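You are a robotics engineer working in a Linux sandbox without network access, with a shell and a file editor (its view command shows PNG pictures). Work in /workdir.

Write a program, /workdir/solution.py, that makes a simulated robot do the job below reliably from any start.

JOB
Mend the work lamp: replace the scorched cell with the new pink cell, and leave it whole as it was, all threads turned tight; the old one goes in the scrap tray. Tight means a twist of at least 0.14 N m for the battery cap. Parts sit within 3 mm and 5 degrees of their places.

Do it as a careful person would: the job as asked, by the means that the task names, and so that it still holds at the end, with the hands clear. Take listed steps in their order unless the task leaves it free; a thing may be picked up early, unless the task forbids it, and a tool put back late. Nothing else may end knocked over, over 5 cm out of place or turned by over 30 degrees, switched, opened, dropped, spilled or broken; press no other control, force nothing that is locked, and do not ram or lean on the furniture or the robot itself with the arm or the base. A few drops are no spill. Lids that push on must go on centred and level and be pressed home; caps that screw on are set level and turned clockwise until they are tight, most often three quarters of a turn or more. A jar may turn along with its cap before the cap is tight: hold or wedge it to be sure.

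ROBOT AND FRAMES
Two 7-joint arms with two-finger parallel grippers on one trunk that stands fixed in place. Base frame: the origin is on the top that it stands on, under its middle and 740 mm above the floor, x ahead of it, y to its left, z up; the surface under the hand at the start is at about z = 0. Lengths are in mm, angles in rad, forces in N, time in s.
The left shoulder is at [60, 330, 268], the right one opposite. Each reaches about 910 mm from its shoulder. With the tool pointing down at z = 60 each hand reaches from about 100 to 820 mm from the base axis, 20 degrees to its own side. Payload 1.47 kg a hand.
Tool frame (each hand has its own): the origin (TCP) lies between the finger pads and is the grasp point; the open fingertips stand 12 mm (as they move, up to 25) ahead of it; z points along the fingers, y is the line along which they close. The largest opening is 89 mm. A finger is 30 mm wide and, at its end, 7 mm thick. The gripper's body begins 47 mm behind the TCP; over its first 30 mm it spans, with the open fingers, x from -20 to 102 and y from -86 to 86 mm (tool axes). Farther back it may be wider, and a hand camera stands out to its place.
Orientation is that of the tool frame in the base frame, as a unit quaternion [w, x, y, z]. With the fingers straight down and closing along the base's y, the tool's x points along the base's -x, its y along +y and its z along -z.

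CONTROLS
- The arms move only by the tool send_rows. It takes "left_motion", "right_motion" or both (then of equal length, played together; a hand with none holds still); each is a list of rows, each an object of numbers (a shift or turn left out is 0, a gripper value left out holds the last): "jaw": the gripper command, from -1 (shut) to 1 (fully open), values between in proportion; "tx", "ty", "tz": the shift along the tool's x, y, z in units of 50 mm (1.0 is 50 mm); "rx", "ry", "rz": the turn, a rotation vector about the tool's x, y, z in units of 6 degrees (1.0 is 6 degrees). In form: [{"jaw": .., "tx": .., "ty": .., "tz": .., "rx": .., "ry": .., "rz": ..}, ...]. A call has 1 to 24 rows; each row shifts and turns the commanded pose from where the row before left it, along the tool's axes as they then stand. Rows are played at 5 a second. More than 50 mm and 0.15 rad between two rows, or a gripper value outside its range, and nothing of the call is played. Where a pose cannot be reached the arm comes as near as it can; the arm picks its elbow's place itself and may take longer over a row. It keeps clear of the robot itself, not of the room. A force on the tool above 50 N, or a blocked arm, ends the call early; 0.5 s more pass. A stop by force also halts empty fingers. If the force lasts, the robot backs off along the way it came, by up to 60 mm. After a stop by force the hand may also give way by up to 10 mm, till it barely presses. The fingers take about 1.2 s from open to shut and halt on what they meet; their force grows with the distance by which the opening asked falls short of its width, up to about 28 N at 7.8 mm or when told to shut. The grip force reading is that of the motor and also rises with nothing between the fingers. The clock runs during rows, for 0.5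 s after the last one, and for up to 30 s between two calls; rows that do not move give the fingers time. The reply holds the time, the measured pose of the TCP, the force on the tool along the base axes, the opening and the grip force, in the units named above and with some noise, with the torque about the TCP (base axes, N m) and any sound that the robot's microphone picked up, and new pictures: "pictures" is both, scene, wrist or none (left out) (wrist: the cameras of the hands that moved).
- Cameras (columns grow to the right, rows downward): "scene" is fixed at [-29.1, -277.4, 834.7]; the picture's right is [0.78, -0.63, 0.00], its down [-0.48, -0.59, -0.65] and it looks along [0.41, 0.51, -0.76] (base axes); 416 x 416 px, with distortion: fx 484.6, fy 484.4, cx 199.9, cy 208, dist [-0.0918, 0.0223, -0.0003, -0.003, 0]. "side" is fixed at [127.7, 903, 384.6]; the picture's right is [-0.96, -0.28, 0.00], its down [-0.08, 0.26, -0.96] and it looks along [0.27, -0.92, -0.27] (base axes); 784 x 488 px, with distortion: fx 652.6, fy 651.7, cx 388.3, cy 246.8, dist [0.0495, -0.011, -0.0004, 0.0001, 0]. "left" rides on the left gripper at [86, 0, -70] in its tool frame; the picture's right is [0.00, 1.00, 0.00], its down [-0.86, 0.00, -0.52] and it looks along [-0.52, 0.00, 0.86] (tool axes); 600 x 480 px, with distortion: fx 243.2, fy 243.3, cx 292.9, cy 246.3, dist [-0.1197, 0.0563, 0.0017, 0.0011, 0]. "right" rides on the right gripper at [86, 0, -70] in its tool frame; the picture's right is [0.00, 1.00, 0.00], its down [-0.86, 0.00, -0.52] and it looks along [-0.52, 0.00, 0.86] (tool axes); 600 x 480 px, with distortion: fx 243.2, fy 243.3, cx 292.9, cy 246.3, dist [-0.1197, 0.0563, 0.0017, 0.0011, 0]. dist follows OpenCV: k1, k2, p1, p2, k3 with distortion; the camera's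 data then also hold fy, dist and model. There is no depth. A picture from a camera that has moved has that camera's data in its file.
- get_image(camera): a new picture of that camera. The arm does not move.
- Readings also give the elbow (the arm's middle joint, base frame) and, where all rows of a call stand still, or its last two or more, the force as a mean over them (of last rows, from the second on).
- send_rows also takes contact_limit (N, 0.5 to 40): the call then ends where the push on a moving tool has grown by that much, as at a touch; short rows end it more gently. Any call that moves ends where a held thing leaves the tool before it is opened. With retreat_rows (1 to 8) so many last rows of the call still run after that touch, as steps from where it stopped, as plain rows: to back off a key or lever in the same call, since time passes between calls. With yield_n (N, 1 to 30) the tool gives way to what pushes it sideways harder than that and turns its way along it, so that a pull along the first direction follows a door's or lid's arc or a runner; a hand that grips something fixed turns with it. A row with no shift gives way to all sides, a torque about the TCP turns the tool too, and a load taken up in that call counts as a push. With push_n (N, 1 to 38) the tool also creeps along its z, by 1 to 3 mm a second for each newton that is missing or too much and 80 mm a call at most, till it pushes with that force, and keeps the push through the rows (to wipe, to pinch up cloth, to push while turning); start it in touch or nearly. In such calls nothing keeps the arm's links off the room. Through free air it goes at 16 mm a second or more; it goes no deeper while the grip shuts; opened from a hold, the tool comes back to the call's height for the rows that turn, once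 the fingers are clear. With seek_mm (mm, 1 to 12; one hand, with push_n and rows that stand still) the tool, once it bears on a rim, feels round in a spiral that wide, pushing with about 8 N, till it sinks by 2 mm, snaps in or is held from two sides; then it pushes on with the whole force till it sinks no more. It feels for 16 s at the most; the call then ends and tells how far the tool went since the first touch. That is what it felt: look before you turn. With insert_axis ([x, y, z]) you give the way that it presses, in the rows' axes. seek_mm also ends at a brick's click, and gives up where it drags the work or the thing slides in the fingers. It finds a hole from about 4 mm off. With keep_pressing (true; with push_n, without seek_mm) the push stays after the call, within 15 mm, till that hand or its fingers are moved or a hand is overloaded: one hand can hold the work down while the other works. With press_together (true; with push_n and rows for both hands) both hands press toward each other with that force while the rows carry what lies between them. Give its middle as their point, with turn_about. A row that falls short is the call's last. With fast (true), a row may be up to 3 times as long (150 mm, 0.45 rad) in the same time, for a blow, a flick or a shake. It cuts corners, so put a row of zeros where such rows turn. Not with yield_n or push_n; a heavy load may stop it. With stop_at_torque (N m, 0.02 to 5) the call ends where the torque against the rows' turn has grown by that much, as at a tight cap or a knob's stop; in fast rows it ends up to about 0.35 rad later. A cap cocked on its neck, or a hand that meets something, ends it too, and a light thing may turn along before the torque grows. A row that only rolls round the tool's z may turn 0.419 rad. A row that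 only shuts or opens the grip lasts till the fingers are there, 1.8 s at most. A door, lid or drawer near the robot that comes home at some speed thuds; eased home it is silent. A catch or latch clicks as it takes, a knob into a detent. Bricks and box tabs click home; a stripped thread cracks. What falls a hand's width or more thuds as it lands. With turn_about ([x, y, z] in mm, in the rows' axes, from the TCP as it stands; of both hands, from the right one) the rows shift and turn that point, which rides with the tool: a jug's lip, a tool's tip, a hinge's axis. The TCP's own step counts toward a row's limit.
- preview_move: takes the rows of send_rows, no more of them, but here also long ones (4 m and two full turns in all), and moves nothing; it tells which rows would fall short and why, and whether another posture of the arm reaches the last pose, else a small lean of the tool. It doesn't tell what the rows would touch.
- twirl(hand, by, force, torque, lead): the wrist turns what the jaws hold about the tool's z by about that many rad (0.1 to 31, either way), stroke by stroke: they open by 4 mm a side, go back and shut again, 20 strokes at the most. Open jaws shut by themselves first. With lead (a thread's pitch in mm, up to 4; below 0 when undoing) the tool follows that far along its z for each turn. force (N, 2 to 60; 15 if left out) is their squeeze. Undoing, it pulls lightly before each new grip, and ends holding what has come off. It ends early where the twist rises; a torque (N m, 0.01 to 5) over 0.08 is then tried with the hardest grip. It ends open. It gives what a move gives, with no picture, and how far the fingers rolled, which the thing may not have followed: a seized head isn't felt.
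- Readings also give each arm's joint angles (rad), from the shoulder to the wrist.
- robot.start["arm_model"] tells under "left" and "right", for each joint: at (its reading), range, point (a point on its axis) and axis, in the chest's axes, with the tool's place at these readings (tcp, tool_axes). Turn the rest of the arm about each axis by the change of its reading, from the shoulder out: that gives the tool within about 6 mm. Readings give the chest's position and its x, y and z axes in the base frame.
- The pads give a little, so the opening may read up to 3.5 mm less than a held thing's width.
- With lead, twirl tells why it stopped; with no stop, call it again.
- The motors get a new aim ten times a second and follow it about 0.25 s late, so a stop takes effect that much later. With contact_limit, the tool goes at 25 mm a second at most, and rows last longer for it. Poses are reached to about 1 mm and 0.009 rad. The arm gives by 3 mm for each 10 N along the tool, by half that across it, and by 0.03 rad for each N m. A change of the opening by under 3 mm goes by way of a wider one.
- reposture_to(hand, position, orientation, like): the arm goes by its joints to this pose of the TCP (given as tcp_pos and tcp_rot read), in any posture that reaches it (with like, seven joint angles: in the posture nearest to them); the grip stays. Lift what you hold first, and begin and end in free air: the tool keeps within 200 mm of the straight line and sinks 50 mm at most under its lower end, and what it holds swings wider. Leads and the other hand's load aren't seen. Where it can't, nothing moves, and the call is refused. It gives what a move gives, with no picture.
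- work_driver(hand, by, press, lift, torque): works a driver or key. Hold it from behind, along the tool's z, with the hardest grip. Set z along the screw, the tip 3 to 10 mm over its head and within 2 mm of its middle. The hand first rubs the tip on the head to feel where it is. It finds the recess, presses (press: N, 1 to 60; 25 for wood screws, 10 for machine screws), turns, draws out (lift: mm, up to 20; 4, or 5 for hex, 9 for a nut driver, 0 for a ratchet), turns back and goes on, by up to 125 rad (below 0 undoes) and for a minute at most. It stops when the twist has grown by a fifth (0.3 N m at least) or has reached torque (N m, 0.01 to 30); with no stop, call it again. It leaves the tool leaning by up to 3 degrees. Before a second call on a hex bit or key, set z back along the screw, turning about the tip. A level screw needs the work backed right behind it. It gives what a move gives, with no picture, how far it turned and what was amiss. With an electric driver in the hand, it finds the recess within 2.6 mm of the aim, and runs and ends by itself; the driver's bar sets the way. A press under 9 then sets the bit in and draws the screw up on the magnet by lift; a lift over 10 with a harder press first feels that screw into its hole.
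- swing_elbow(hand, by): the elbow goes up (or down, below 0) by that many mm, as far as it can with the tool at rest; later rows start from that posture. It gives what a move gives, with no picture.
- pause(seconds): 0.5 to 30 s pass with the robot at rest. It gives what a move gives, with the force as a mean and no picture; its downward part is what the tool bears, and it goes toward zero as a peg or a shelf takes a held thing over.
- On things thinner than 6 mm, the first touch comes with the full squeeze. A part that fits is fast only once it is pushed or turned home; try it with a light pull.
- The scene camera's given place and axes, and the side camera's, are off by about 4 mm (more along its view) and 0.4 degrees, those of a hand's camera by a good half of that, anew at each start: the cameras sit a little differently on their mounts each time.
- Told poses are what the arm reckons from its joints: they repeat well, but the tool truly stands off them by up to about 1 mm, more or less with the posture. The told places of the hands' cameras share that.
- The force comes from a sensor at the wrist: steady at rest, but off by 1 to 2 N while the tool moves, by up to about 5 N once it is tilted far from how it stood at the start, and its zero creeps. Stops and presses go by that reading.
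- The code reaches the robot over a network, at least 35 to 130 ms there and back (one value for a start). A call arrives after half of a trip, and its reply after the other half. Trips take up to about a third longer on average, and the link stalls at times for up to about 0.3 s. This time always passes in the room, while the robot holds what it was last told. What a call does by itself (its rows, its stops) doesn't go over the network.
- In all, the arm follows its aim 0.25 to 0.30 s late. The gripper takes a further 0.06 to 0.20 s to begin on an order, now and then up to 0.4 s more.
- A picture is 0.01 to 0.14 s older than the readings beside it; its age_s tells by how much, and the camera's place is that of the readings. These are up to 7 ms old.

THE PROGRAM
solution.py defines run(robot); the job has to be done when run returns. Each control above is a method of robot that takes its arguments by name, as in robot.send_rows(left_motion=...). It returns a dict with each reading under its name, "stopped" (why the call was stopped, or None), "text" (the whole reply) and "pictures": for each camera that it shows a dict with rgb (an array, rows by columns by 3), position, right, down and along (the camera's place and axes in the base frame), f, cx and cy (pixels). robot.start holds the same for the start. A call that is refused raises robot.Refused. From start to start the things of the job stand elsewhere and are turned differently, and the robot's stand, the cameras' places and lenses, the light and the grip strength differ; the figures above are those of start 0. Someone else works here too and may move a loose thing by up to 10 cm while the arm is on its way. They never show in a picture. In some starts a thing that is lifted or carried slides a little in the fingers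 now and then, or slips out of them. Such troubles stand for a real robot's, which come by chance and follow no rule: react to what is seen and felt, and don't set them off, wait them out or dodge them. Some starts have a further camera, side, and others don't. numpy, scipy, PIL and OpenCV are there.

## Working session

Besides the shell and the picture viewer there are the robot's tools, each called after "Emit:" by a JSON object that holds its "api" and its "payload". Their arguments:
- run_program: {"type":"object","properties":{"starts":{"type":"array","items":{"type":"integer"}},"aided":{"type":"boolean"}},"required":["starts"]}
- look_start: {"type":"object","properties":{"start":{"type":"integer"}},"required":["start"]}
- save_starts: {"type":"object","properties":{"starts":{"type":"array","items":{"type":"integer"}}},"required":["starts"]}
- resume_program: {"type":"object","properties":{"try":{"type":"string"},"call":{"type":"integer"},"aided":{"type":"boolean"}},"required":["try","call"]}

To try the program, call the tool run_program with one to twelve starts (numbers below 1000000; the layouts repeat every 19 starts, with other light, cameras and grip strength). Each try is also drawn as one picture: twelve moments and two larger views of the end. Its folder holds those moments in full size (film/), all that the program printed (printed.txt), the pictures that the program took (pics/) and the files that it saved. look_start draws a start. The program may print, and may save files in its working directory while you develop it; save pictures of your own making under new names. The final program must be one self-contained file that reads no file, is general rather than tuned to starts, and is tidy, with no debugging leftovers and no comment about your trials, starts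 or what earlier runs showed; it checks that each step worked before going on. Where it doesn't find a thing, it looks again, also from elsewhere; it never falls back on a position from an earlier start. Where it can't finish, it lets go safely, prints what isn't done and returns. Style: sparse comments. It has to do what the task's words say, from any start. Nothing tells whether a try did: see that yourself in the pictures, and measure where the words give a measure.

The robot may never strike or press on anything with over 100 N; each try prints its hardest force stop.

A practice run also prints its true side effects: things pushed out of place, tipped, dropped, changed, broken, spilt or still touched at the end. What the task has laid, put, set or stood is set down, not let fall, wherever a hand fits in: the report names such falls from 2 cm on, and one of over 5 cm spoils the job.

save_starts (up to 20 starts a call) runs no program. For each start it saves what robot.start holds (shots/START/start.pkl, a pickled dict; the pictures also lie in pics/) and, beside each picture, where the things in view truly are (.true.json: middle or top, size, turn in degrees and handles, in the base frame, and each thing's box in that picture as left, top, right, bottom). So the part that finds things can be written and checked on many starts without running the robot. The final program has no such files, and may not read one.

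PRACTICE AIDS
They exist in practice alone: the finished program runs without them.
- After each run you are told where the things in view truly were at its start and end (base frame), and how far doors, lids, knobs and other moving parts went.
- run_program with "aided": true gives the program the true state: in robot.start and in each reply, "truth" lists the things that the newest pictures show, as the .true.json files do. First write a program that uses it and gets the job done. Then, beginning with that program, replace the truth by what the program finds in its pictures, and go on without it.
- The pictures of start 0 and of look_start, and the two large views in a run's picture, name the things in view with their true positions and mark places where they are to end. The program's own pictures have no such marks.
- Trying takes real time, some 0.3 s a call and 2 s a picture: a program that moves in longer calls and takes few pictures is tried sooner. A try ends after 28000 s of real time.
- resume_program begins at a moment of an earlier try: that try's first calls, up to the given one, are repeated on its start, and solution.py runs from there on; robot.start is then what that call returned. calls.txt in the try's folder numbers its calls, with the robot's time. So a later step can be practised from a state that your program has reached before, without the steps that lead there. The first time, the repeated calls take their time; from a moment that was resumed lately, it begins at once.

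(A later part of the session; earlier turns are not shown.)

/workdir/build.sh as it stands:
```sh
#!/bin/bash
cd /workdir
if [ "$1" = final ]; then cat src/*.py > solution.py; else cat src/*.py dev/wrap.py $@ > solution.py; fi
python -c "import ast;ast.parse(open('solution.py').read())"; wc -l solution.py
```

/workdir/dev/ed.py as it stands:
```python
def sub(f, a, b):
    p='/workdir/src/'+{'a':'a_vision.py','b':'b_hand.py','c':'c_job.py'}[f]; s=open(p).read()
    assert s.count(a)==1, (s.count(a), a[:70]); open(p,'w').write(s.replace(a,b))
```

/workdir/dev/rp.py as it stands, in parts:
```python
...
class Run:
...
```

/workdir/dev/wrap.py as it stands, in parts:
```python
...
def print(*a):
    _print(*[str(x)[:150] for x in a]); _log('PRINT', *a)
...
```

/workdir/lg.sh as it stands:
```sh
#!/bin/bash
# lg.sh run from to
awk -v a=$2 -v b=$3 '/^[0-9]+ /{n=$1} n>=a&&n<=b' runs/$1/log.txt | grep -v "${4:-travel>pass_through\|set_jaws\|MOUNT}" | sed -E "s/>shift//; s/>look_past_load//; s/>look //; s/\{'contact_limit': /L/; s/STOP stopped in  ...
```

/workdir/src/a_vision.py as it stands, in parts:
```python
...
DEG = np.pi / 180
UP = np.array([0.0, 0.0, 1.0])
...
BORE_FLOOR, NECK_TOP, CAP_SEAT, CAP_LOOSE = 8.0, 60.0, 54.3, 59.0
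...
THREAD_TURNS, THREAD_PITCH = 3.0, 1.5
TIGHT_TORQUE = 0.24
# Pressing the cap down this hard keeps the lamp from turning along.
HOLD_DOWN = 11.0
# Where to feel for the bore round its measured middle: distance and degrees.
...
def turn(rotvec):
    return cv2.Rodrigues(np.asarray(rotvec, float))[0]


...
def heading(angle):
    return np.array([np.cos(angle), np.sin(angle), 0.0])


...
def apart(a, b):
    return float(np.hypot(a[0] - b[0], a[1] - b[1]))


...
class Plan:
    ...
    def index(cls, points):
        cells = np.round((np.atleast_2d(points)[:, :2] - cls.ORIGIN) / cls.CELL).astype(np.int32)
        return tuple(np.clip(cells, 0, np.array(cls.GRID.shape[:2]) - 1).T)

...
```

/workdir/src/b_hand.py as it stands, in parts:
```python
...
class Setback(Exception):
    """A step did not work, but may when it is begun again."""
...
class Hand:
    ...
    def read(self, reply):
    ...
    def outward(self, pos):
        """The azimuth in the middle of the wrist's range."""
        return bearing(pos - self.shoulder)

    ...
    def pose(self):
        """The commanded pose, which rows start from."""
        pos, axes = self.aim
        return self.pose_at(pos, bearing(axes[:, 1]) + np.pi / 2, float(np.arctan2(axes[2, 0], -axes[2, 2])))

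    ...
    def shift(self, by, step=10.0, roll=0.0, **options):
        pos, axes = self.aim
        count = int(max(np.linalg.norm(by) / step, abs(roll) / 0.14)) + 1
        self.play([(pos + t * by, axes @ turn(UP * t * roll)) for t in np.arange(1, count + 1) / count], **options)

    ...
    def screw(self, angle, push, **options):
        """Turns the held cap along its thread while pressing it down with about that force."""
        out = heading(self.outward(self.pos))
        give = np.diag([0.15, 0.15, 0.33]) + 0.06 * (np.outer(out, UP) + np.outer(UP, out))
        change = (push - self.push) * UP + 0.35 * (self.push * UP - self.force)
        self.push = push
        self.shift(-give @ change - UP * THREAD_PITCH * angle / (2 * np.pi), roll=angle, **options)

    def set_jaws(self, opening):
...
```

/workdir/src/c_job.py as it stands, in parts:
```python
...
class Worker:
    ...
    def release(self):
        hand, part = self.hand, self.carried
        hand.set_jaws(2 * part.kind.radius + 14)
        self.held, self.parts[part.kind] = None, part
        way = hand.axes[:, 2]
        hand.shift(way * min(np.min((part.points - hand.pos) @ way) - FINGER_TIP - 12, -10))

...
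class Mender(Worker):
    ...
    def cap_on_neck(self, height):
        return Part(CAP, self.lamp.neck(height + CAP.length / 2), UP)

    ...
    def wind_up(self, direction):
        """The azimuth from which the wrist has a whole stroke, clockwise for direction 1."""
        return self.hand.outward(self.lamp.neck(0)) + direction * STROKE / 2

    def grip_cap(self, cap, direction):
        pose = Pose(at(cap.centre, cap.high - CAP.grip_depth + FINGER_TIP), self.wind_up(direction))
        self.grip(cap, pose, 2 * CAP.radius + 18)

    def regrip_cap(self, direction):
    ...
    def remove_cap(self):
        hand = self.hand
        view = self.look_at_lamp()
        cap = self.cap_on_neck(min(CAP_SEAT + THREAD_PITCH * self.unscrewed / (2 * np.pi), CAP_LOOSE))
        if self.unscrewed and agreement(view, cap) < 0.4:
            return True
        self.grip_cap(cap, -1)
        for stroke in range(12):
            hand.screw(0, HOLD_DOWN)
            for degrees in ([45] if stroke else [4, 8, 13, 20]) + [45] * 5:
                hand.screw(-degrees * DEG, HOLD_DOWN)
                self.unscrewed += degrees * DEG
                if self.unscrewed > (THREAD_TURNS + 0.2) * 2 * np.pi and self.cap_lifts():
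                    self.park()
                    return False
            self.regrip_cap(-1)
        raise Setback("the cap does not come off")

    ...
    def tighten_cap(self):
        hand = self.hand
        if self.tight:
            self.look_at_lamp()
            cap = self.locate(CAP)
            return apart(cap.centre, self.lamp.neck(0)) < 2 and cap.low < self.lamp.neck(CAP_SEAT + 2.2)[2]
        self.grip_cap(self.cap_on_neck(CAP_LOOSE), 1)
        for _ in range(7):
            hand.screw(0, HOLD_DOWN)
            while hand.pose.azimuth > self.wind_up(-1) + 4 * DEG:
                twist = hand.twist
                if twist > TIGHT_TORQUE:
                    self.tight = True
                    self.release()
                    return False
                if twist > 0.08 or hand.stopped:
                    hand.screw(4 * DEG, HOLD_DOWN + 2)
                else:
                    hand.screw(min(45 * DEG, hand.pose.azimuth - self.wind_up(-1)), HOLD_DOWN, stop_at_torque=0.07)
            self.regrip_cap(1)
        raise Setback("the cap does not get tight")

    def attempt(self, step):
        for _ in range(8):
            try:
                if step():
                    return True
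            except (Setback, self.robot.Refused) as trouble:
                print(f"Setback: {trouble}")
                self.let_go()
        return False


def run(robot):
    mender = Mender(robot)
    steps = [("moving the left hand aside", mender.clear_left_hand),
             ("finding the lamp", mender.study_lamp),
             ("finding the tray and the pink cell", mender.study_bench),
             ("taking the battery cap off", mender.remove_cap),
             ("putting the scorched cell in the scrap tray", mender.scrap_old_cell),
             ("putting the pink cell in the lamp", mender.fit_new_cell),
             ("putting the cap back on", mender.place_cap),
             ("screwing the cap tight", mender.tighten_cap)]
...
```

View /workdir/runs/009_start21/film.png

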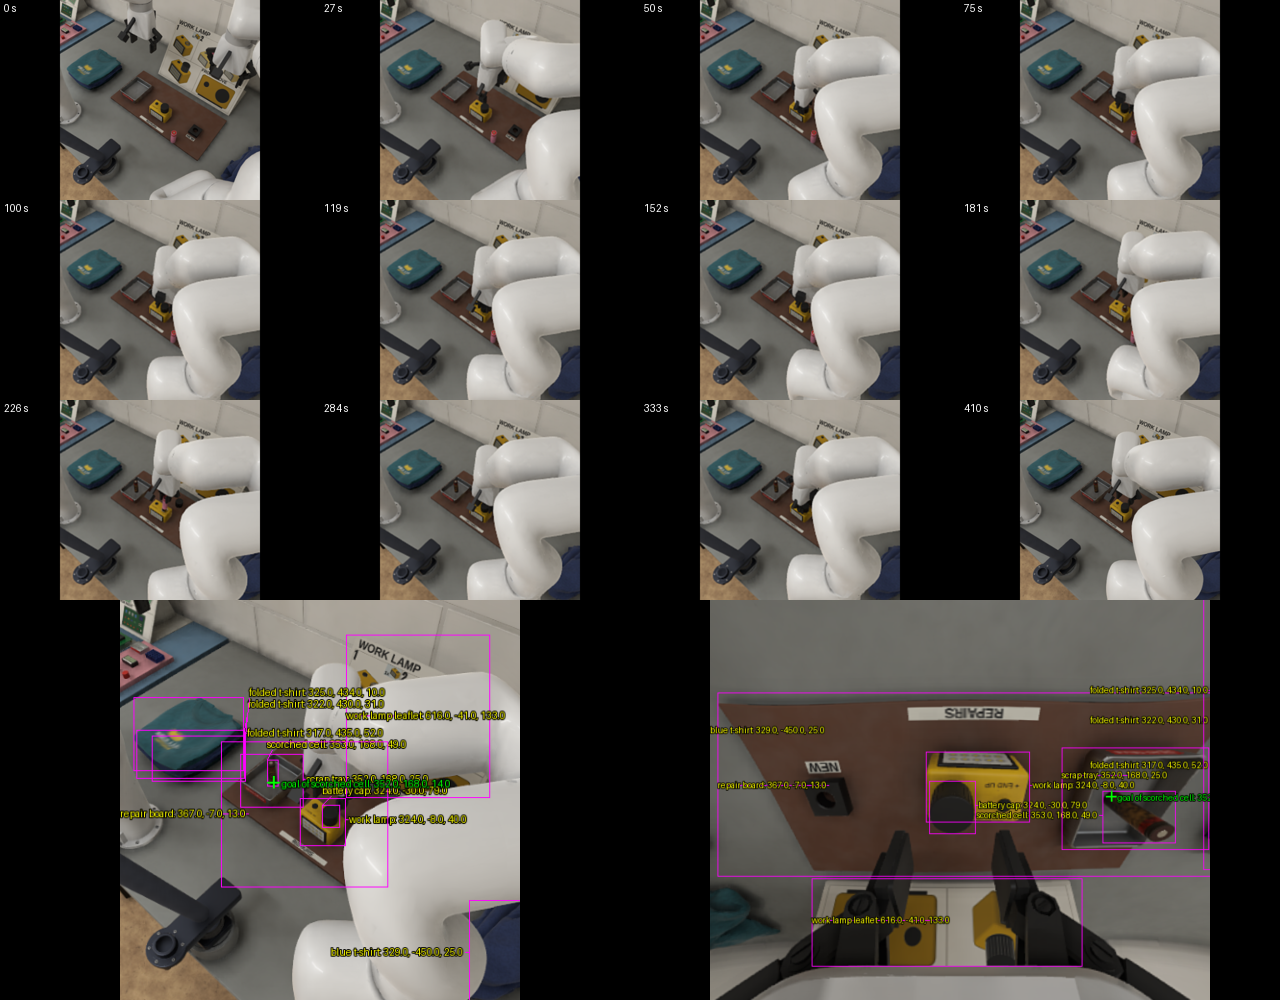

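```bash
cd /workdir && cat > dev/u3.py <<'E'
__name__='x'; exec(open('dev/rp.py').read())
for name in sys.argv[1:]:
    r=Run(name); h=r.hand
    lines={int(l.split()[0]):l.split()[2] for l in r.log.split('\n') if re.match(r'\d+ ',l)}
    A=[];B=[];Z=[]
    for i,(n,k,rep) in enumerate(r.calls):
        if 'right_tcp_pos' not in rep: continue
        p0,ax,l0=h.pos,h.axes,h.load; h.read(rep)
        if 'screw' in lines.get(i,'') and not rep['stopped']:
            d=np.zeros(3)
            for row in k['right_motion']:
                d+=ax@np.array([row.get(q,0) for q in ('tx','ty','tz')])*50; ax=ax@turn(np.array([row.get(q,0) for q in ('rx','ry','rz')])*6*DEG)
            o=heading(h.outward(h.pos)); M=np.array([o,np.cross(UP,o),UP])
            if abs(row['rz'])<1e-6: A.append(M@(h.load-l0)[:3]); B.append(-M@d)
    A,B=np.array(A),np.array(B)
    print(name,'reach %.0f'%apart(h.pos,h.shoulder),'elbow',h.elbow)
    s=np.sign(B[:,2:]); print(' press',(B*(s>0)).sum(0)/(s>0).sum(),(A*(s>0)).sum(0)/(s>0).sum(),' unload',(B*(s<0)).sum(0)/(s<0).sum(),(A*(s<0)).sum(0)/(s<0).sum())
    K=np.linalg.lstsq(B,A,rcond=None)[0].T; print(' give',np.linalg.inv(K).round(2).tolist(),'res',(A-B@K.T).std(0))
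E
python dev/u3.py 009_start2{0,1,2,3} 008_start0 008_start11; W=130 ./lg.sh 009_start22 24 40 "T " | head -0; W=130 ./lg.sh 009_start22 24 40 "travel\|  T " | sed 's/remove_cap>//; s/>play//'
```

```text
009_start20 reach 397 elbow [  58.9 -315.   565. ]
 press [ 0.64 -0.    3.59] [-2.05 -0.29  6.71]  unload [-0.51 -0.06 -3.58] [ 2.97 -0.64 -7.77]
 give [[0.62, 0.27, 0.29], [0.1, 0.2, 0.03], [1.23, 0.44, 0.91]] res [0.83 0.78 0.76]
009_start21 reach 399 elbow [  61.1 -315.9  565. ]
 press [0.65 0.01 3.6 ] [-2.58 -0.14  7.19]  unload [-0.5   0.06 -3.47] [ 2.81  0.27 -6.72]
 give [[0.31, 0.07, 0.2], [0.03, 0.2, 0.01], [0.01, -0.07, 0.51]] res [1.19 0.5  1.11]
009_start22 reach 437 elbow [  87.1 -290.1  561.6]
 press [0.66 0.05 3.56] [-1.64 -0.05  6.28]  unload [-0.46  0.01 -3.6 ] [ 4.1  -0.21 -7.94]
 give [[0.22, 0.47, 0.16], [0.08, -0.69, 0.04], [0.47, 1.75, 0.67]] res [0.76 0.8  0.98]
009_start23 reach 439 elbow [  88.2 -289.9  561.9]
 press [0.64 0.02 3.57] [-2.01  0.22  7.14]  unload [-0.48  0.04 -3.51] [ 3.71  0.4  -7.1 ]
 give [[0.19, -0.02, 0.16], [0.2, -0.27, 0.08], [0.3, -0.41, 0.61]] res [1.08 0.63 0.91]
008_start0 reach 388 elbow [ 177.8 -262.   532.9]
 press [0.64 0.03 3.59] [-1.82 -0.43  5.94]  unload [-0.48  0.06 -3.46] [ 3.15  0.15 -6.28]
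 give [[0.48, -1.78, 0.2], [0.11, -0.19, 0.03], [1.12, -4.39, 0.82]] res [0.97 0.63 0.85]
008_start11 reach 393 elbow [ 236.9 -214.8  478. ]
 press [0.66 0.   3.6 ] [-0.37 -0.1   6.06]  unload [-0.51  0.01 -3.43] [ 2.63  0.2  -6.46]
 give [[0.06, 0.3, 0.12], [-0.22, 1.31, -0.02], [-0.97, 7.19, 0.52]] res [1.06 0.41 0.9 ]
27 grip_cap>grip>feel L3.0} [320.8 21.2 100.5] az -81.4 t 0.1 F [0.0 0.3 0.3] T [-0.04 0.0 0.0] w 52.8 
28 grip_cap>grip>feel L3.0} [320.6 19.5 98.1] az -81.4 t 0.1 F [0.0 -0.1 0.1] T [0.01 0.0 0.0] w 52.8 
29 grip_cap>grip>set_jaws [320.7 19.7 98.9] az -81.5 t 0.1 F [2.4 0.2 0.3] T [0.01 -0.11 -0.02] w 34.4 
30 screw [321.4 19.7 98.8] az -81.5 t -0.1 F [1.4 -2.6 7.9] T [-0.06 0.14 -0.01] w 34.4 
31 screw [321.6 20.2 98.5] az -78.0 t -0.2 F [2.0 -0.4 6.9] T [-0.01 0.02 -0.14] w 34.0 
32 screw [321.5 20.1 98.5] az -70.1 t -0.3 F [1.9 -0.7 7.1] T [0.15 0.04 -0.23] w 34.0 
33 screw [321.7 20.1 98.5] az -56.9 t -0.3 F [0.2 -1.5 9.7] T [-0.11 0.14 -0.12] w 34.0 
34 screw [321.8 20.2 98.6] az -36.7 t -0.2 F [0.4 -1.4 9.7] T [-0.13 0.14 -0.02] w 34.0 
35 screw [322.0 20.6 98.7] az 8.3 t 0.0 F [0.3 -1.8 9.7] T [-0.12 0.11 -0.03] w 34.0 
36 screw [321.8 20.7 98.8] az 53.3 t 0.2 F [1.9 -1.1 9.1] T [-0.1 0.08 -0.03] w 34.0 
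37 screw [321.8 20.8 99.0] az 98.6 t 0.2 F [-0.9 -0.7 11.8] T [-0.13 0.14 -0.03] w 34.0 
38 screw [321.8 20.8 99.2] az 143.4 t 0.1 F [-1.2 -2.8 12.5] T [-0.15 0.11 -0.03] w 34.0 
39 screw [321.5 20.4 99.5] az -171.6 t -0.0 F [-1.5 -3.1 12.5] T [-0.15 0.09 -0.04] w 34.0 
40 regrip_cap>screw [321.4 20.3 99.5] az -171.6 t -0.0 F [1.2 0.7 3.6] T [-0.07 -0.04 -0.03] w 34.0 
```

```bash
cd /workdir && python - <<'E'
exec(open('dev/ed.py').read())
sub('b','''        give = np.diag([0.15, 0.15, 0.33]) + 0.06 * (np.outer(out, UP) + np.outer(UP, out))
        change = (push - self.push) * UP + 0.35 * (self.push * UP - self.force)
        self.push = push
        self.shift(-give @ change - UP * THREAD_PITCH * angle / (2 * np.pi), roll=angle, **options)
''','''        give = np.diag([0.18, 0.18, 0.52]) + 0.14 * (np.outer(out, UP) + np.outer(UP, out))
        change = (push - self.push) * UP + (0.28 if angle else 0.6) * (self.push * UP - self.force)
        self.shift(-give @ change - UP * THREAD_PITCH * angle / (2 * np.pi), roll=angle, **options)
        self.push = 0.0 if self.stopped else push
''')
sub('a','''HOLD_DOWN = 11.0''','''HOLD_DOWN, HOLD_FIRM = 10.0, 13.5''')
sub('c','''            hand.screw(0, HOLD_DOWN)
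            for degrees in ([45] if stroke else [4, 8, 13, 20]) + [45] * 5:
                hand.screw(-degrees * DEG, HOLD_DOWN)
''','''            for degrees in ([0, 45] if stroke else [0, 0, 4, 8, 13, 20]) + [45] * 5:
                hand.screw(-degrees * DEG, HOLD_DOWN if stroke or degrees == 45 else HOLD_FIRM)
''')
sub('c','''                if self.unscrewed > (THREAD_TURNS''','''                if degrees and self.unscrewed > (THREAD_TURNS''')
s=open('src/c_job.py').read()
a=s.index('        self.grip_cap(self.cap_on_neck(CAP_LOOSE), 1)'); b=s.index('    def attempt')
s=s[:a]+'''        self.grip_cap(self.cap_on_neck(CAP_LOOSE), 1)
        self.run_cap_down()
        self.pull_cap_tight()
        self.tight = True
        self.release()
        return False

    def stroke_left(self, needed, push):
        """How far the wrist can still turn clockwise, after a new grip if that is too little."""
        hand = self.hand
        if hand.pose.azimuth - self.wind_up(-1) < needed:
            self.regrip_cap(1)
        if hand.push != push:
            hand.screw(0, push)
        return hand.pose.azimuth - self.wind_up(-1)

    def run_cap_down(self):
        hand = self.hand
        for _ in range(42):
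            hand.screw(min(45 * DEG, self.stroke_left(10 * DEG, HOLD_DOWN)), HOLD_DOWN, stop_at_torque=0.07)
            if hand.stopped or hand.twist > 0.09:
                return
        raise Setback("the cap does not reach its seat")

    def pull_cap_tight(self):
        hand = self.hand
        for _ in range(12):
            self.stroke_left(-6 * DEG, HOLD_FIRM)
            hand.screw(3.5 * DEG, HOLD_FIRM)
            if hand.twist > TIGHT_TORQUE:
                hand.screw(-DEG, HOLD_FIRM)
                hand.screw(0, 0)
                return
        raise Setback("the cap does not get tight")

'''+s[b:]
open('src/c_job.py','w').write(s)
E
./build.sh
```

```text
1311 solution.py
```

Emit:
{"api": "run_program", "payload": {"starts": [24,25,26,27,28,29,30,31], "aided": true}}

```text
start 24: the program ran to its end; ended at 394 s after 240 calls; force stops 0; side effects: none; picture: runs/010_start24/film.png
truly, at the start (base frame, mm): pink cell middle [263.0, -173.0, 45.0], turned -49.0 degrees; battery cap middle [322.0, -30.0, 79.0], turned -90.0 degrees; scrap tin top [352.0, 167.0, 14.0], turned -90.0 degrees; scrap tray middle [352.0, 167.0, 25.0], turned -90.0 degrees; work lamp middle [321.0, -8.0, 40.0], turned -90.0 degrees; blue t-shirt middle [329.0, -450.0, 25.0], its own corners (two of the hem, then the upper outer ends) [[328.0, -365.0, 2.0], [296.0, -449.0, 14.0], [429.0, -428.0, 1.0], [255.0, -435.0, 1.0]], the middle of its top edge [416.0, -517.0, 3.0], 19% lying open; repair board middle [367.0, -8.0, 13.0], turned -90.0 degrees; work lamp leaflet middle [644.0, 65.0, 133.0], turned -91.0 degrees; folded t-shirt middle [317.0, 435.0, 52.0], turned -90.0 degrees; folded t-shirt middle [322.0, 430.0, 31.0], turned -89.0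 degrees
truly, at the end (base frame, mm): pink cell middle [320.0, -30.0, 53.0], turned -47.0 degrees; battery cap middle [320.0, -30.0, 79.0], turned 173.0 degrees; scorched cell middle [351.0, 169.0, 49.0], turned -89.0 degrees; scrap tin top [352.0, 168.0, 14.0], turned -90.0 degrees; work lamp middle [318.0, -8.0, 40.0], turned -89.0 degrees; repair board middle [367.0, -7.0, 13.0], turned -90.0 degrees; scrap tray middle [352.0, 168.0, 25.0], turned -90.0 degrees; folded t-shirt middle [317.0, 435.0, 52.0], turned -90.0 degrees; work lamp leaflet middle [644.0, 65.0, 133.0], turned -91.0 degrees; folded t-shirt middle [322.0, 430.0, 31.0], turned -89.0 degrees; folded t-shirt middle [325.0, 434.0, 10.0], turned -91.0 degrees; blue t-shirt middle [329.0, -450.0, 25.0], its own corners (two of the hem, then the upper outer ends) [[328.0, -365.0, 2.0], [296.0, -449.0, 14.0], [429.0, -428.0, 1.0], [255.0, -435.0, 1.0]], the middle of its top edge [416.0, -517.0, 3.0], 19% lying open
The lamp is mended.

start 25: the program ran to its end; ended at 428 s after 262 calls; force stops 0; side effects: none; picture: runs/010_start25/film.png
truly, at the start (base frame, mm): pink cell middle [283.0, -89.0, 45.0], turned -144.0 degrees; battery cap middle [272.0, 20.0, 79.0], turned -90.0 degrees; scrap tin top [302.0, 217.0, 14.0], turned -90.0 degrees; work lamp leaflet middle [574.0, -57.0, 133.0], turned -84.0 degrees; scrap tray middle [302.0, 217.0, 25.0], turned -90.0 degrees; work lamp middle [270.0, 42.0, 40.0], turned -90.0 degrees; repair board middle [317.0, 42.0, 13.0], turned -90.0 degrees; blue t-shirt middle [279.0, -400.0, 25.0], its own corners (two of the hem, then the upper outer ends) [[278.0, -315.0, 2.0], [246.0, -399.0, 14.0], [379.0, -378.0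, 1.0], [205.0, -385.0, 1.0]], the middle of its top edge [366.0, -467.0, 3.0], 19% lying open; folded t-shirt middle [267.0, 485.0, 52.0], turned -90.0 degrees; folded t-shirt middle [272.0, 480.0, 31.0], turned -89.0 degrees; folded t-shirt middle [275.0, 484.0, 10.0], turned -91.0 degrees; teal t-shirt middle [540.0, -481.0, 25.0], its own corners (two of the hem, then the upper outer ends) [[454.0, -482.0, 2.0], [538.0, -514.0, 14.0], [518.0, -382.0, 1.0], [524.0, -554.0, 1.0]], the middle of its top edge [606.0, -394.0, 3.0], 19% lying open
truly, at the end (base frame, mm): pink cell middle [269.0, 20.0, 53.0], turned -143.0 degrees; battery cap middle [270.0, 20.0, 79.0], turned 169.0 degrees; scorched cell middle [300.0, 217.0, 49.0], turned -87.0 degrees; scrap tin top [302.0, 218.0, 14.0], turned -90.0 degrees; work lamp middle [267.0, 42.0, 40.0], turned -87.0 degrees; repair board middle [317.0, 43.0, 13.0], turned -90.0 degrees; scrap tray middle [302.0, 218.0, 25.0], turned -90.0 degrees; work lamp leaflet middle [574.0, -57.0, 133.0], turned -84.0 degrees; folded t-shirt middle [267.0, 485.0, 52.0], turned -90.0 degrees; folded t-shirt middle [272.0, 480.0, 31.0], turned -89.0 degrees; folded t-shirt middle [275.0, 484.0, 10.0], turned -91.0 degrees; blue t-shirt middle [279.0, -400.0, 25.0], its own corners (two of the hem, then the upper outer ends) [[278.0, -315.0, 2.0], [246.0, -399.0, 14.0], [379.0, -378.0, 1.0], [205.0, -385.0, 1.0]], the middle of its top edge [366.0, -467.0, 3.0], 19% lying open
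The lamp is mended.

start 26: the program ran to its end; ended at 409 s after 267 calls; force stops 0; side effects: none; picture: runs/010_start26/film.png
truly, at the start (base frame, mm): pink cell middle [383.0, -156.0, 45.0], turned 137.0 degrees; battery cap middle [322.0, -30.0, 79.0], turned -90.0 degrees; scrap tin top [352.0, 167.0, 14.0], turned -90.0 degrees; scrap tray middle [352.0, 167.0, 25.0], turned -90.0 degrees; work lamp middle [320.0, -8.0, 40.0], turned -90.0 degrees; repair board middle [367.0, -8.0, 13.0], turned -90.0 degrees; work lamp leaflet middle [621.0, -1.0, 133.0], turned -94.0 degrees; folded t-shirt middle [318.0, 435.0, 52.0], turned -90.0 degrees; folded t-shirt middle [322.0, 430.0, 31.0], turned -89.0 degrees; blue t-shirt middle [329.0, -451.0, 25.0], its own corners (two of the hem, then the upper outer ends) [[328.0, -365.0, 2.0], [296.0, -449.0, 14.0], [428.0, -428.0, 1.0], [255.0, -435.0, 1.0]], the middle of its top edge [416.0, -517.0, 3.0], 19% lying open; folded t-shirt middle [325.0, 434.0, 10.0], turned -91.0 degrees
truly, at the end (base frame, mm): pink cell middle [322.0, -30.0, 53.0], turned 151.0 degrees; battery cap middle [322.0, -29.0, 79.0], turned 168.0 degrees; scorched cell middle [352.0, 168.0, 49.0], turned -84.0 degrees; scrap tin top [352.0, 167.0, 14.0], turned -90.0 degrees; work lamp middle [318.0, -8.0, 40.0], turned -85.0 degrees; repair board middle [367.0, -8.0, 13.0], turned -90.0 degrees; scrap tray middle [352.0, 167.0, 25.0], turned -90.0 degrees; work lamp leaflet middle [621.0, -1.0, 133.0], turned -94.0 degrees; folded t-shirt middle [318.0, 435.0, 52.0], turned -90.0 degrees; folded t-shirt middle [322.0, 430.0, 31.0], turned -89.0 degrees; folded t-shirt middle [325.0, 434.0, 10.0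], turned -91.0 degrees; blue t-shirt middle [329.0, -451.0, 25.0], its own corners (two of the hem, then the upper outer ends) [[328.0, -365.0, 2.0], [296.0, -449.0, 14.0], [428.0, -428.0, 1.0], [255.0, -435.0, 1.0]], the middle of its top edge [416.0, -517.0, 3.0], 19% lying open
Setback: the battery cap is no longer where it was
The lamp is mended.

start 27: the program ran to its end; ended at 395 s after 241 calls; force stops 0; side effects: none; picture: runs/010_start27/film.png
truly, at the start (base frame, mm): pink cell middle [365.0, -179.0, 45.0], turned -21.0 degrees; battery cap middle [322.0, 20.0, 79.0], turned -90.0 degrees; scrap tin top [352.0, 217.0, 14.0], turned -90.0 degrees; scrap tray middle [352.0, 217.0, 25.0], turned -90.0 degrees; work lamp middle [320.0, 42.0, 40.0], turned -90.0 degrees; repair board middle [367.0, 42.0, 13.0], turned -90.0 degrees; work lamp leaflet middle [614.0, 89.0, 133.0], turned -89.0 degrees; folded t-shirt middle [317.0, 485.0, 52.0], turned -90.0 degrees; blue t-shirt middle [329.0, -400.0, 25.0], its own corners (two of the hem, then the upper outer ends) [[328.0, -315.0, 2.0], [296.0, -399.0, 14.0], [429.0, -378.0, 1.0], [255.0, -385.0, 1.0]], the middle of its top edge [416.0, -467.0, 3.0], 19% lying open; folded t-shirt middle [322.0, 480.0, 31.0], turned -89.0 degrees
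truly, at the end (base frame, mm): pink cell middle [323.0, 20.0, 53.0], turned -6.0 degrees; battery cap middle [323.0, 20.0, 79.0], turned 166.0 degrees; scorched cell middle [352.0, 217.0, 49.0], turned -91.0 degrees; scrap tin top [352.0, 218.0, 14.0], turned -90.0 degrees; work lamp middle [320.0, 42.0, 40.0], turned -87.0 degrees; repair board middle [367.0, 43.0, 13.0], turned -90.0 degrees; scrap tray middle [352.0, 218.0, 25.0], turned -90.0 degrees; work lamp leaflet middle [614.0, 89.0, 133.0], turned -89.0 degrees; folded t-shirt middle [317.0, 485.0, 52.0], turned -90.0 degrees; folded t-shirt middle [322.0, 480.0, 31.0], turned -89.0 degrees; folded t-shirt middle [325.0, 484.0, 10.0], turned -91.0 degrees; blue t-shirt middle [329.0, -400.0, 25.0], its own corners (two of the hem, then the upper outer ends) [[328.0, -315.0, 2.0], [296.0, -399.0, 14.0], [429.0, -378.0, 1.0], [255.0, -385.0, 1.0]], the middle of its top edge [416.0, -467.0, 3.0], 19% lying open
The lamp is mended.

start 28: the program ran to its end; ended at 399 s after 250 calls; force stops 0; side effects: none; picture: runs/010_start28/film.png
truly, at the start (base frame, mm): pink cell middle [231.0, -133.0, 45.0], turned 123.0 degrees; battery cap middle [272.0, 70.0, 79.0], turned -90.0 degrees; scrap tin top [302.0, 267.0, 14.0], turned -90.0 degrees; scrap tray middle [302.0, 267.0, 25.0], turned -90.0 degrees; work lamp leaflet middle [589.0, 11.0, 133.0], turned -92.0 degrees; work lamp middle [270.0, 92.0, 40.0], turned -90.0 degrees; repair board middle [317.0, 92.0, 13.0], turned -90.0 degrees; folded t-shirt middle [267.0, 535.0, 52.0], turned -90.0 degrees; folded t-shirt middle [272.0, 530.0, 31.0], turned -89.0 degrees; folded t-shirt middle [275.0, 534.0, 10.0],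 turned -91.0 degrees; blue t-shirt middle [279.0, -350.0, 25.0], its own corners (two of the hem, then the upper outer ends) [[278.0, -265.0, 2.0], [246.0, -349.0, 14.0], [379.0, -328.0, 1.0], [205.0, -335.0, 1.0]], the middle of its top edge [366.0, -417.0, 3.0], 19% lying open
truly, at the end (base frame, mm): pink cell middle [272.0, 70.0, 53.0], turned 127.0 degrees; battery cap middle [272.0, 70.0, 79.0], turned 168.0 degrees; scorched cell middle [301.0, 269.0, 49.0], turned -90.0 degrees; scrap tin top [302.0, 268.0, 14.0], turned -90.0 degrees; work lamp middle [270.0, 92.0, 40.0], turned -88.0 degrees; repair board middle [317.0, 93.0, 13.0], turned -90.0 degrees; scrap tray middle [302.0, 268.0, 25.0], turned -90.0 degrees; folded t-shirt middle [267.0, 535.0, 52.0], turned -90.0 degrees; work lamp leaflet middle [589.0, 11.0, 133.0], turned -92.0 degrees; folded t-shirt middle [272.0, 530.0, 31.0], turned -89.0 degrees; folded t-shirt middle [275.0, 534.0, 10.0], turned -91.0 degrees; blue t-shirt middle [279.0, -350.0, 25.0], its own corners (two of the hem, then the upper outer ends) [[278.0, -265.0, 2.0], [246.0, -349.0, 14.0], [379.0, -328.0, 1.0], [205.0, -335.0, 1.0]], the middle of its top edge [366.0, -417.0, 3.0], 19% lying open
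The lamp is mended.

start 29: the program ran to its end; ended at 388 s after 240 calls; force stops 0; side effects: none; picture: runs/010_start29/film.png
truly, at the start (base frame, mm): pink cell middle [313.0, -135.0, 45.0], turned 143.0 degrees; battery cap middle [322.0, 20.0, 79.0], turned -90.0 degrees; scrap tin top [352.0, 217.0, 14.0], turned -90.0 degrees; work lamp leaflet middle [627.0, -37.0, 133.0], turned -93.0 degrees; scrap tray middle [352.0, 217.0, 25.0], turned -90.0 degrees; work lamp middle [320.0, 42.0, 40.0], turned -90.0 degrees; repair board middle [367.0, 42.0, 13.0], turned -90.0 degrees; blue t-shirt middle [329.0, -400.0, 25.0], its own corners (two of the hem, then the upper outer ends) [[328.0, -315.0, 2.0], [296.0, -399.0, 14.0], [429.0, -378.0, 1.0], [255.0, -385.0, 1.0]], the middle of its top edge [416.0, -467.0, 3.0], 19% lying open; folded t-shirt middle [317.0, 485.0, 52.0], turned -90.0 degrees; folded t-shirt middle [322.0, 480.0, 31.0], turned -89.0 degrees; folded t-shirt middle [325.0, 484.0, 10.0], turned -91.0 degrees; teal t-shirt middle [590.0, -481.0, 25.0], its own corners (two of the hem, then the upper outer ends) [[504.0, -482.0, 2.0], [588.0, -514.0, 14.0], [568.0, -382.0, 1.0], [574.0, -554.0, 1.0]], the middle of its top edge [656.0, -394.0, 3.0], 19% lying open
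truly, at the end (base frame, mm): pink cell middle [323.0, 19.0, 53.0], turned 148.0 degrees; battery cap middle [323.0, 19.0, 79.0], turned 171.0 degrees; scorched cell middle [353.0, 218.0, 49.0], turned -91.0 degrees; scrap tin top [352.0, 218.0, 14.0], turned -90.0 degrees; work lamp middle [321.0, 41.0, 40.0], turned -89.0 degrees; repair board middle [367.0, 43.0, 13.0], turned -90.0 degrees; scrap tray middle [352.0, 218.0, 25.0], turned -90.0 degrees; work lamp leaflet middle [627.0, -37.0, 133.0], turned -93.0 degrees; folded t-shirt middle [317.0, 485.0, 52.0], turned -90.0 degrees; folded t-shirt middle [322.0, 480.0, 31.0], turned -89.0 degrees; folded t-shirt middle [325.0, 484.0, 10.0], turned -91.0 degrees; blue t-shirt middle [329.0, -400.0, 25.0], its own corners (two of the hem, then the upper outer ends) [[328.0, -315.0, 2.0], [296.0, -399.0, 14.0], [429.0, -378.0, 1.0], [255.0, -385.0, 1.0]], the middle of its top edge [416.0, -467.0, 3.0], 19% lying open
The lamp is mended.

start 30: the program ran to its end; ended at 459 s after 284 calls; force stops 0; side effects: none; picture: runs/010_start30/film.png
truly, at the start (base frame, mm): pink cell middle [378.0, -243.0, 10.0], turned -1.0 degrees; battery cap middle [322.0, 20.0, 79.0], turned -90.0 degrees; scrap tin top [352.0, 217.0, 14.0], turned -90.0 degrees; work lamp middle [320.0, 42.0, 40.0], turned -90.0 degrees; blue t-shirt middle [329.0, -400.0, 25.0], its own corners (two of the hem, then the upper outer ends) [[328.0, -315.0, 2.0], [296.0, -399.0, 14.0], [429.0, -378.0, 1.0], [255.0, -385.0, 1.0]], the middle of its top edge [416.0, -467.0, 3.0], 19% lying open; scrap tray middle [352.0, 217.0, 25.0], turned -90.0 degrees; repair board middle [367.0, 42.0, 13.0], turned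 -90.0 degrees; work lamp leaflet middle [644.0, 130.0, 133.0], turned -91.0 degrees; teal t-shirt middle [590.0, -481.0, 25.0], its own corners (two of the hem, then the upper outer ends) [[504.0, -482.0, 2.0], [588.0, -514.0, 14.0], [568.0, -382.0, 1.0], [574.0, -554.0, 1.0]], the middle of its top edge [656.0, -394.0, 3.0], 19% lying open
truly, at the end (base frame, mm): pink cell middle [321.0, 20.0, 53.0], turned 32.0 degrees; battery cap middle [321.0, 20.0, 79.0], turned 161.0 degrees; scorched cell middle [352.0, 217.0, 49.0], turned -89.0 degrees; scrap tin top [352.0, 217.0, 14.0], turned -90.0 degrees; work lamp middle [320.0, 42.0, 40.0], turned -92.0 degrees; repair board middle [367.0, 42.0, 13.0], turned -90.0 degrees; scrap tray middle [352.0, 217.0, 25.0], turned -90.0 degrees; folded t-shirt middle [317.0, 485.0, 52.0], turned -90.0 degrees; folded t-shirt middle [322.0, 480.0, 31.0], turned -89.0 degrees; work lamp leaflet middle [644.0, 130.0, 133.0], turned -91.0 degrees; folded t-shirt middle [325.0, 484.0, 10.0], turned -91.0 degrees; blue t-shirt middle [329.0, -400.0, 25.0], its own corners (two of the hem, then the upper outer ends) [[328.0, -315.0, 2.0], [296.0, -399.0, 14.0], [429.0, -378.0, 1.0], [255.0, -385.0, 1.0]], the middle of its top edge [416.0, -467.0, 3.0], 19% lying open
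The lamp is mended.

start 31: the program ran to its end; ended at 452 s after 285 calls; force stops 0; side effects: none; picture: runs/010_start31/film.png
truly, at the start (base frame, mm): pink cell middle [312.0, -207.0, 10.0], turned 177.0 degrees; battery cap middle [322.0, 70.0, 79.0], turned -90.0 degrees; scrap tin top [352.0, 267.0, 14.0], turned -90.0 degrees; scrap tray middle [352.0, 267.0, 25.0], turned -90.0 degrees; work lamp middle [320.0, 92.0, 40.0], turned -90.0 degrees; repair board middle [367.0, 92.0, 13.0], turned -90.0 degrees; work lamp leaflet middle [647.0, 176.0, 133.0], turned -89.0 degrees; folded t-shirt middle [318.0, 535.0, 52.0], turned -90.0 degrees; folded t-shirt middle [322.0, 530.0, 31.0], turned -89.0 degrees; blue t-shirt middle [329.0, -351.0, 25.0], its own corners (two of the hem, then the upper outer ends) [[328.0, -265.0, 2.0], [296.0, -349.0, 14.0], [428.0, -328.0, 1.0], [255.0, -335.0, 1.0]], the middle of its top edge [416.0, -417.0, 3.0], 19% lying open; folded t-shirt middle [325.0, 534.0, 10.0], turned -91.0 degrees
truly, at the end (base frame, mm): pink cell middle [322.0, 69.0, 53.0], turned -9.0 degrees; battery cap middle [323.0, 69.0, 79.0], turned 168.0 degrees; scorched cell middle [351.0, 268.0, 49.0], turned -92.0 degrees; scrap tin top [352.0, 267.0, 14.0], turned -90.0 degrees; work lamp middle [321.0, 91.0, 40.0], turned -91.0 degrees; repair board middle [367.0, 92.0, 13.0], turned -90.0 degrees; scrap tray middle [352.0, 267.0, 25.0], turned -90.0 degrees; folded t-shirt middle [318.0, 535.0, 52.0], turned -90.0 degrees; folded t-shirt middle [322.0, 530.0, 31.0], turned -89.0 degrees; work lamp leaflet middle [647.0, 176.0, 133.0], turned -89.0 degrees; folded t-shirt middle [325.0, 534.0, 10.0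], turned -91.0 degrees; blue t-shirt middle [329.0, -351.0, 25.0], its own corners (two of the hem, then the upper outer ends) [[328.0, -265.0, 2.0], [296.0, -349.0, 14.0], [428.0, -328.0, 1.0], [255.0, -335.0, 1.0]], the middle of its top edge [416.0, -417.0, 3.0], 19% lying open
The lamp is mended.
```

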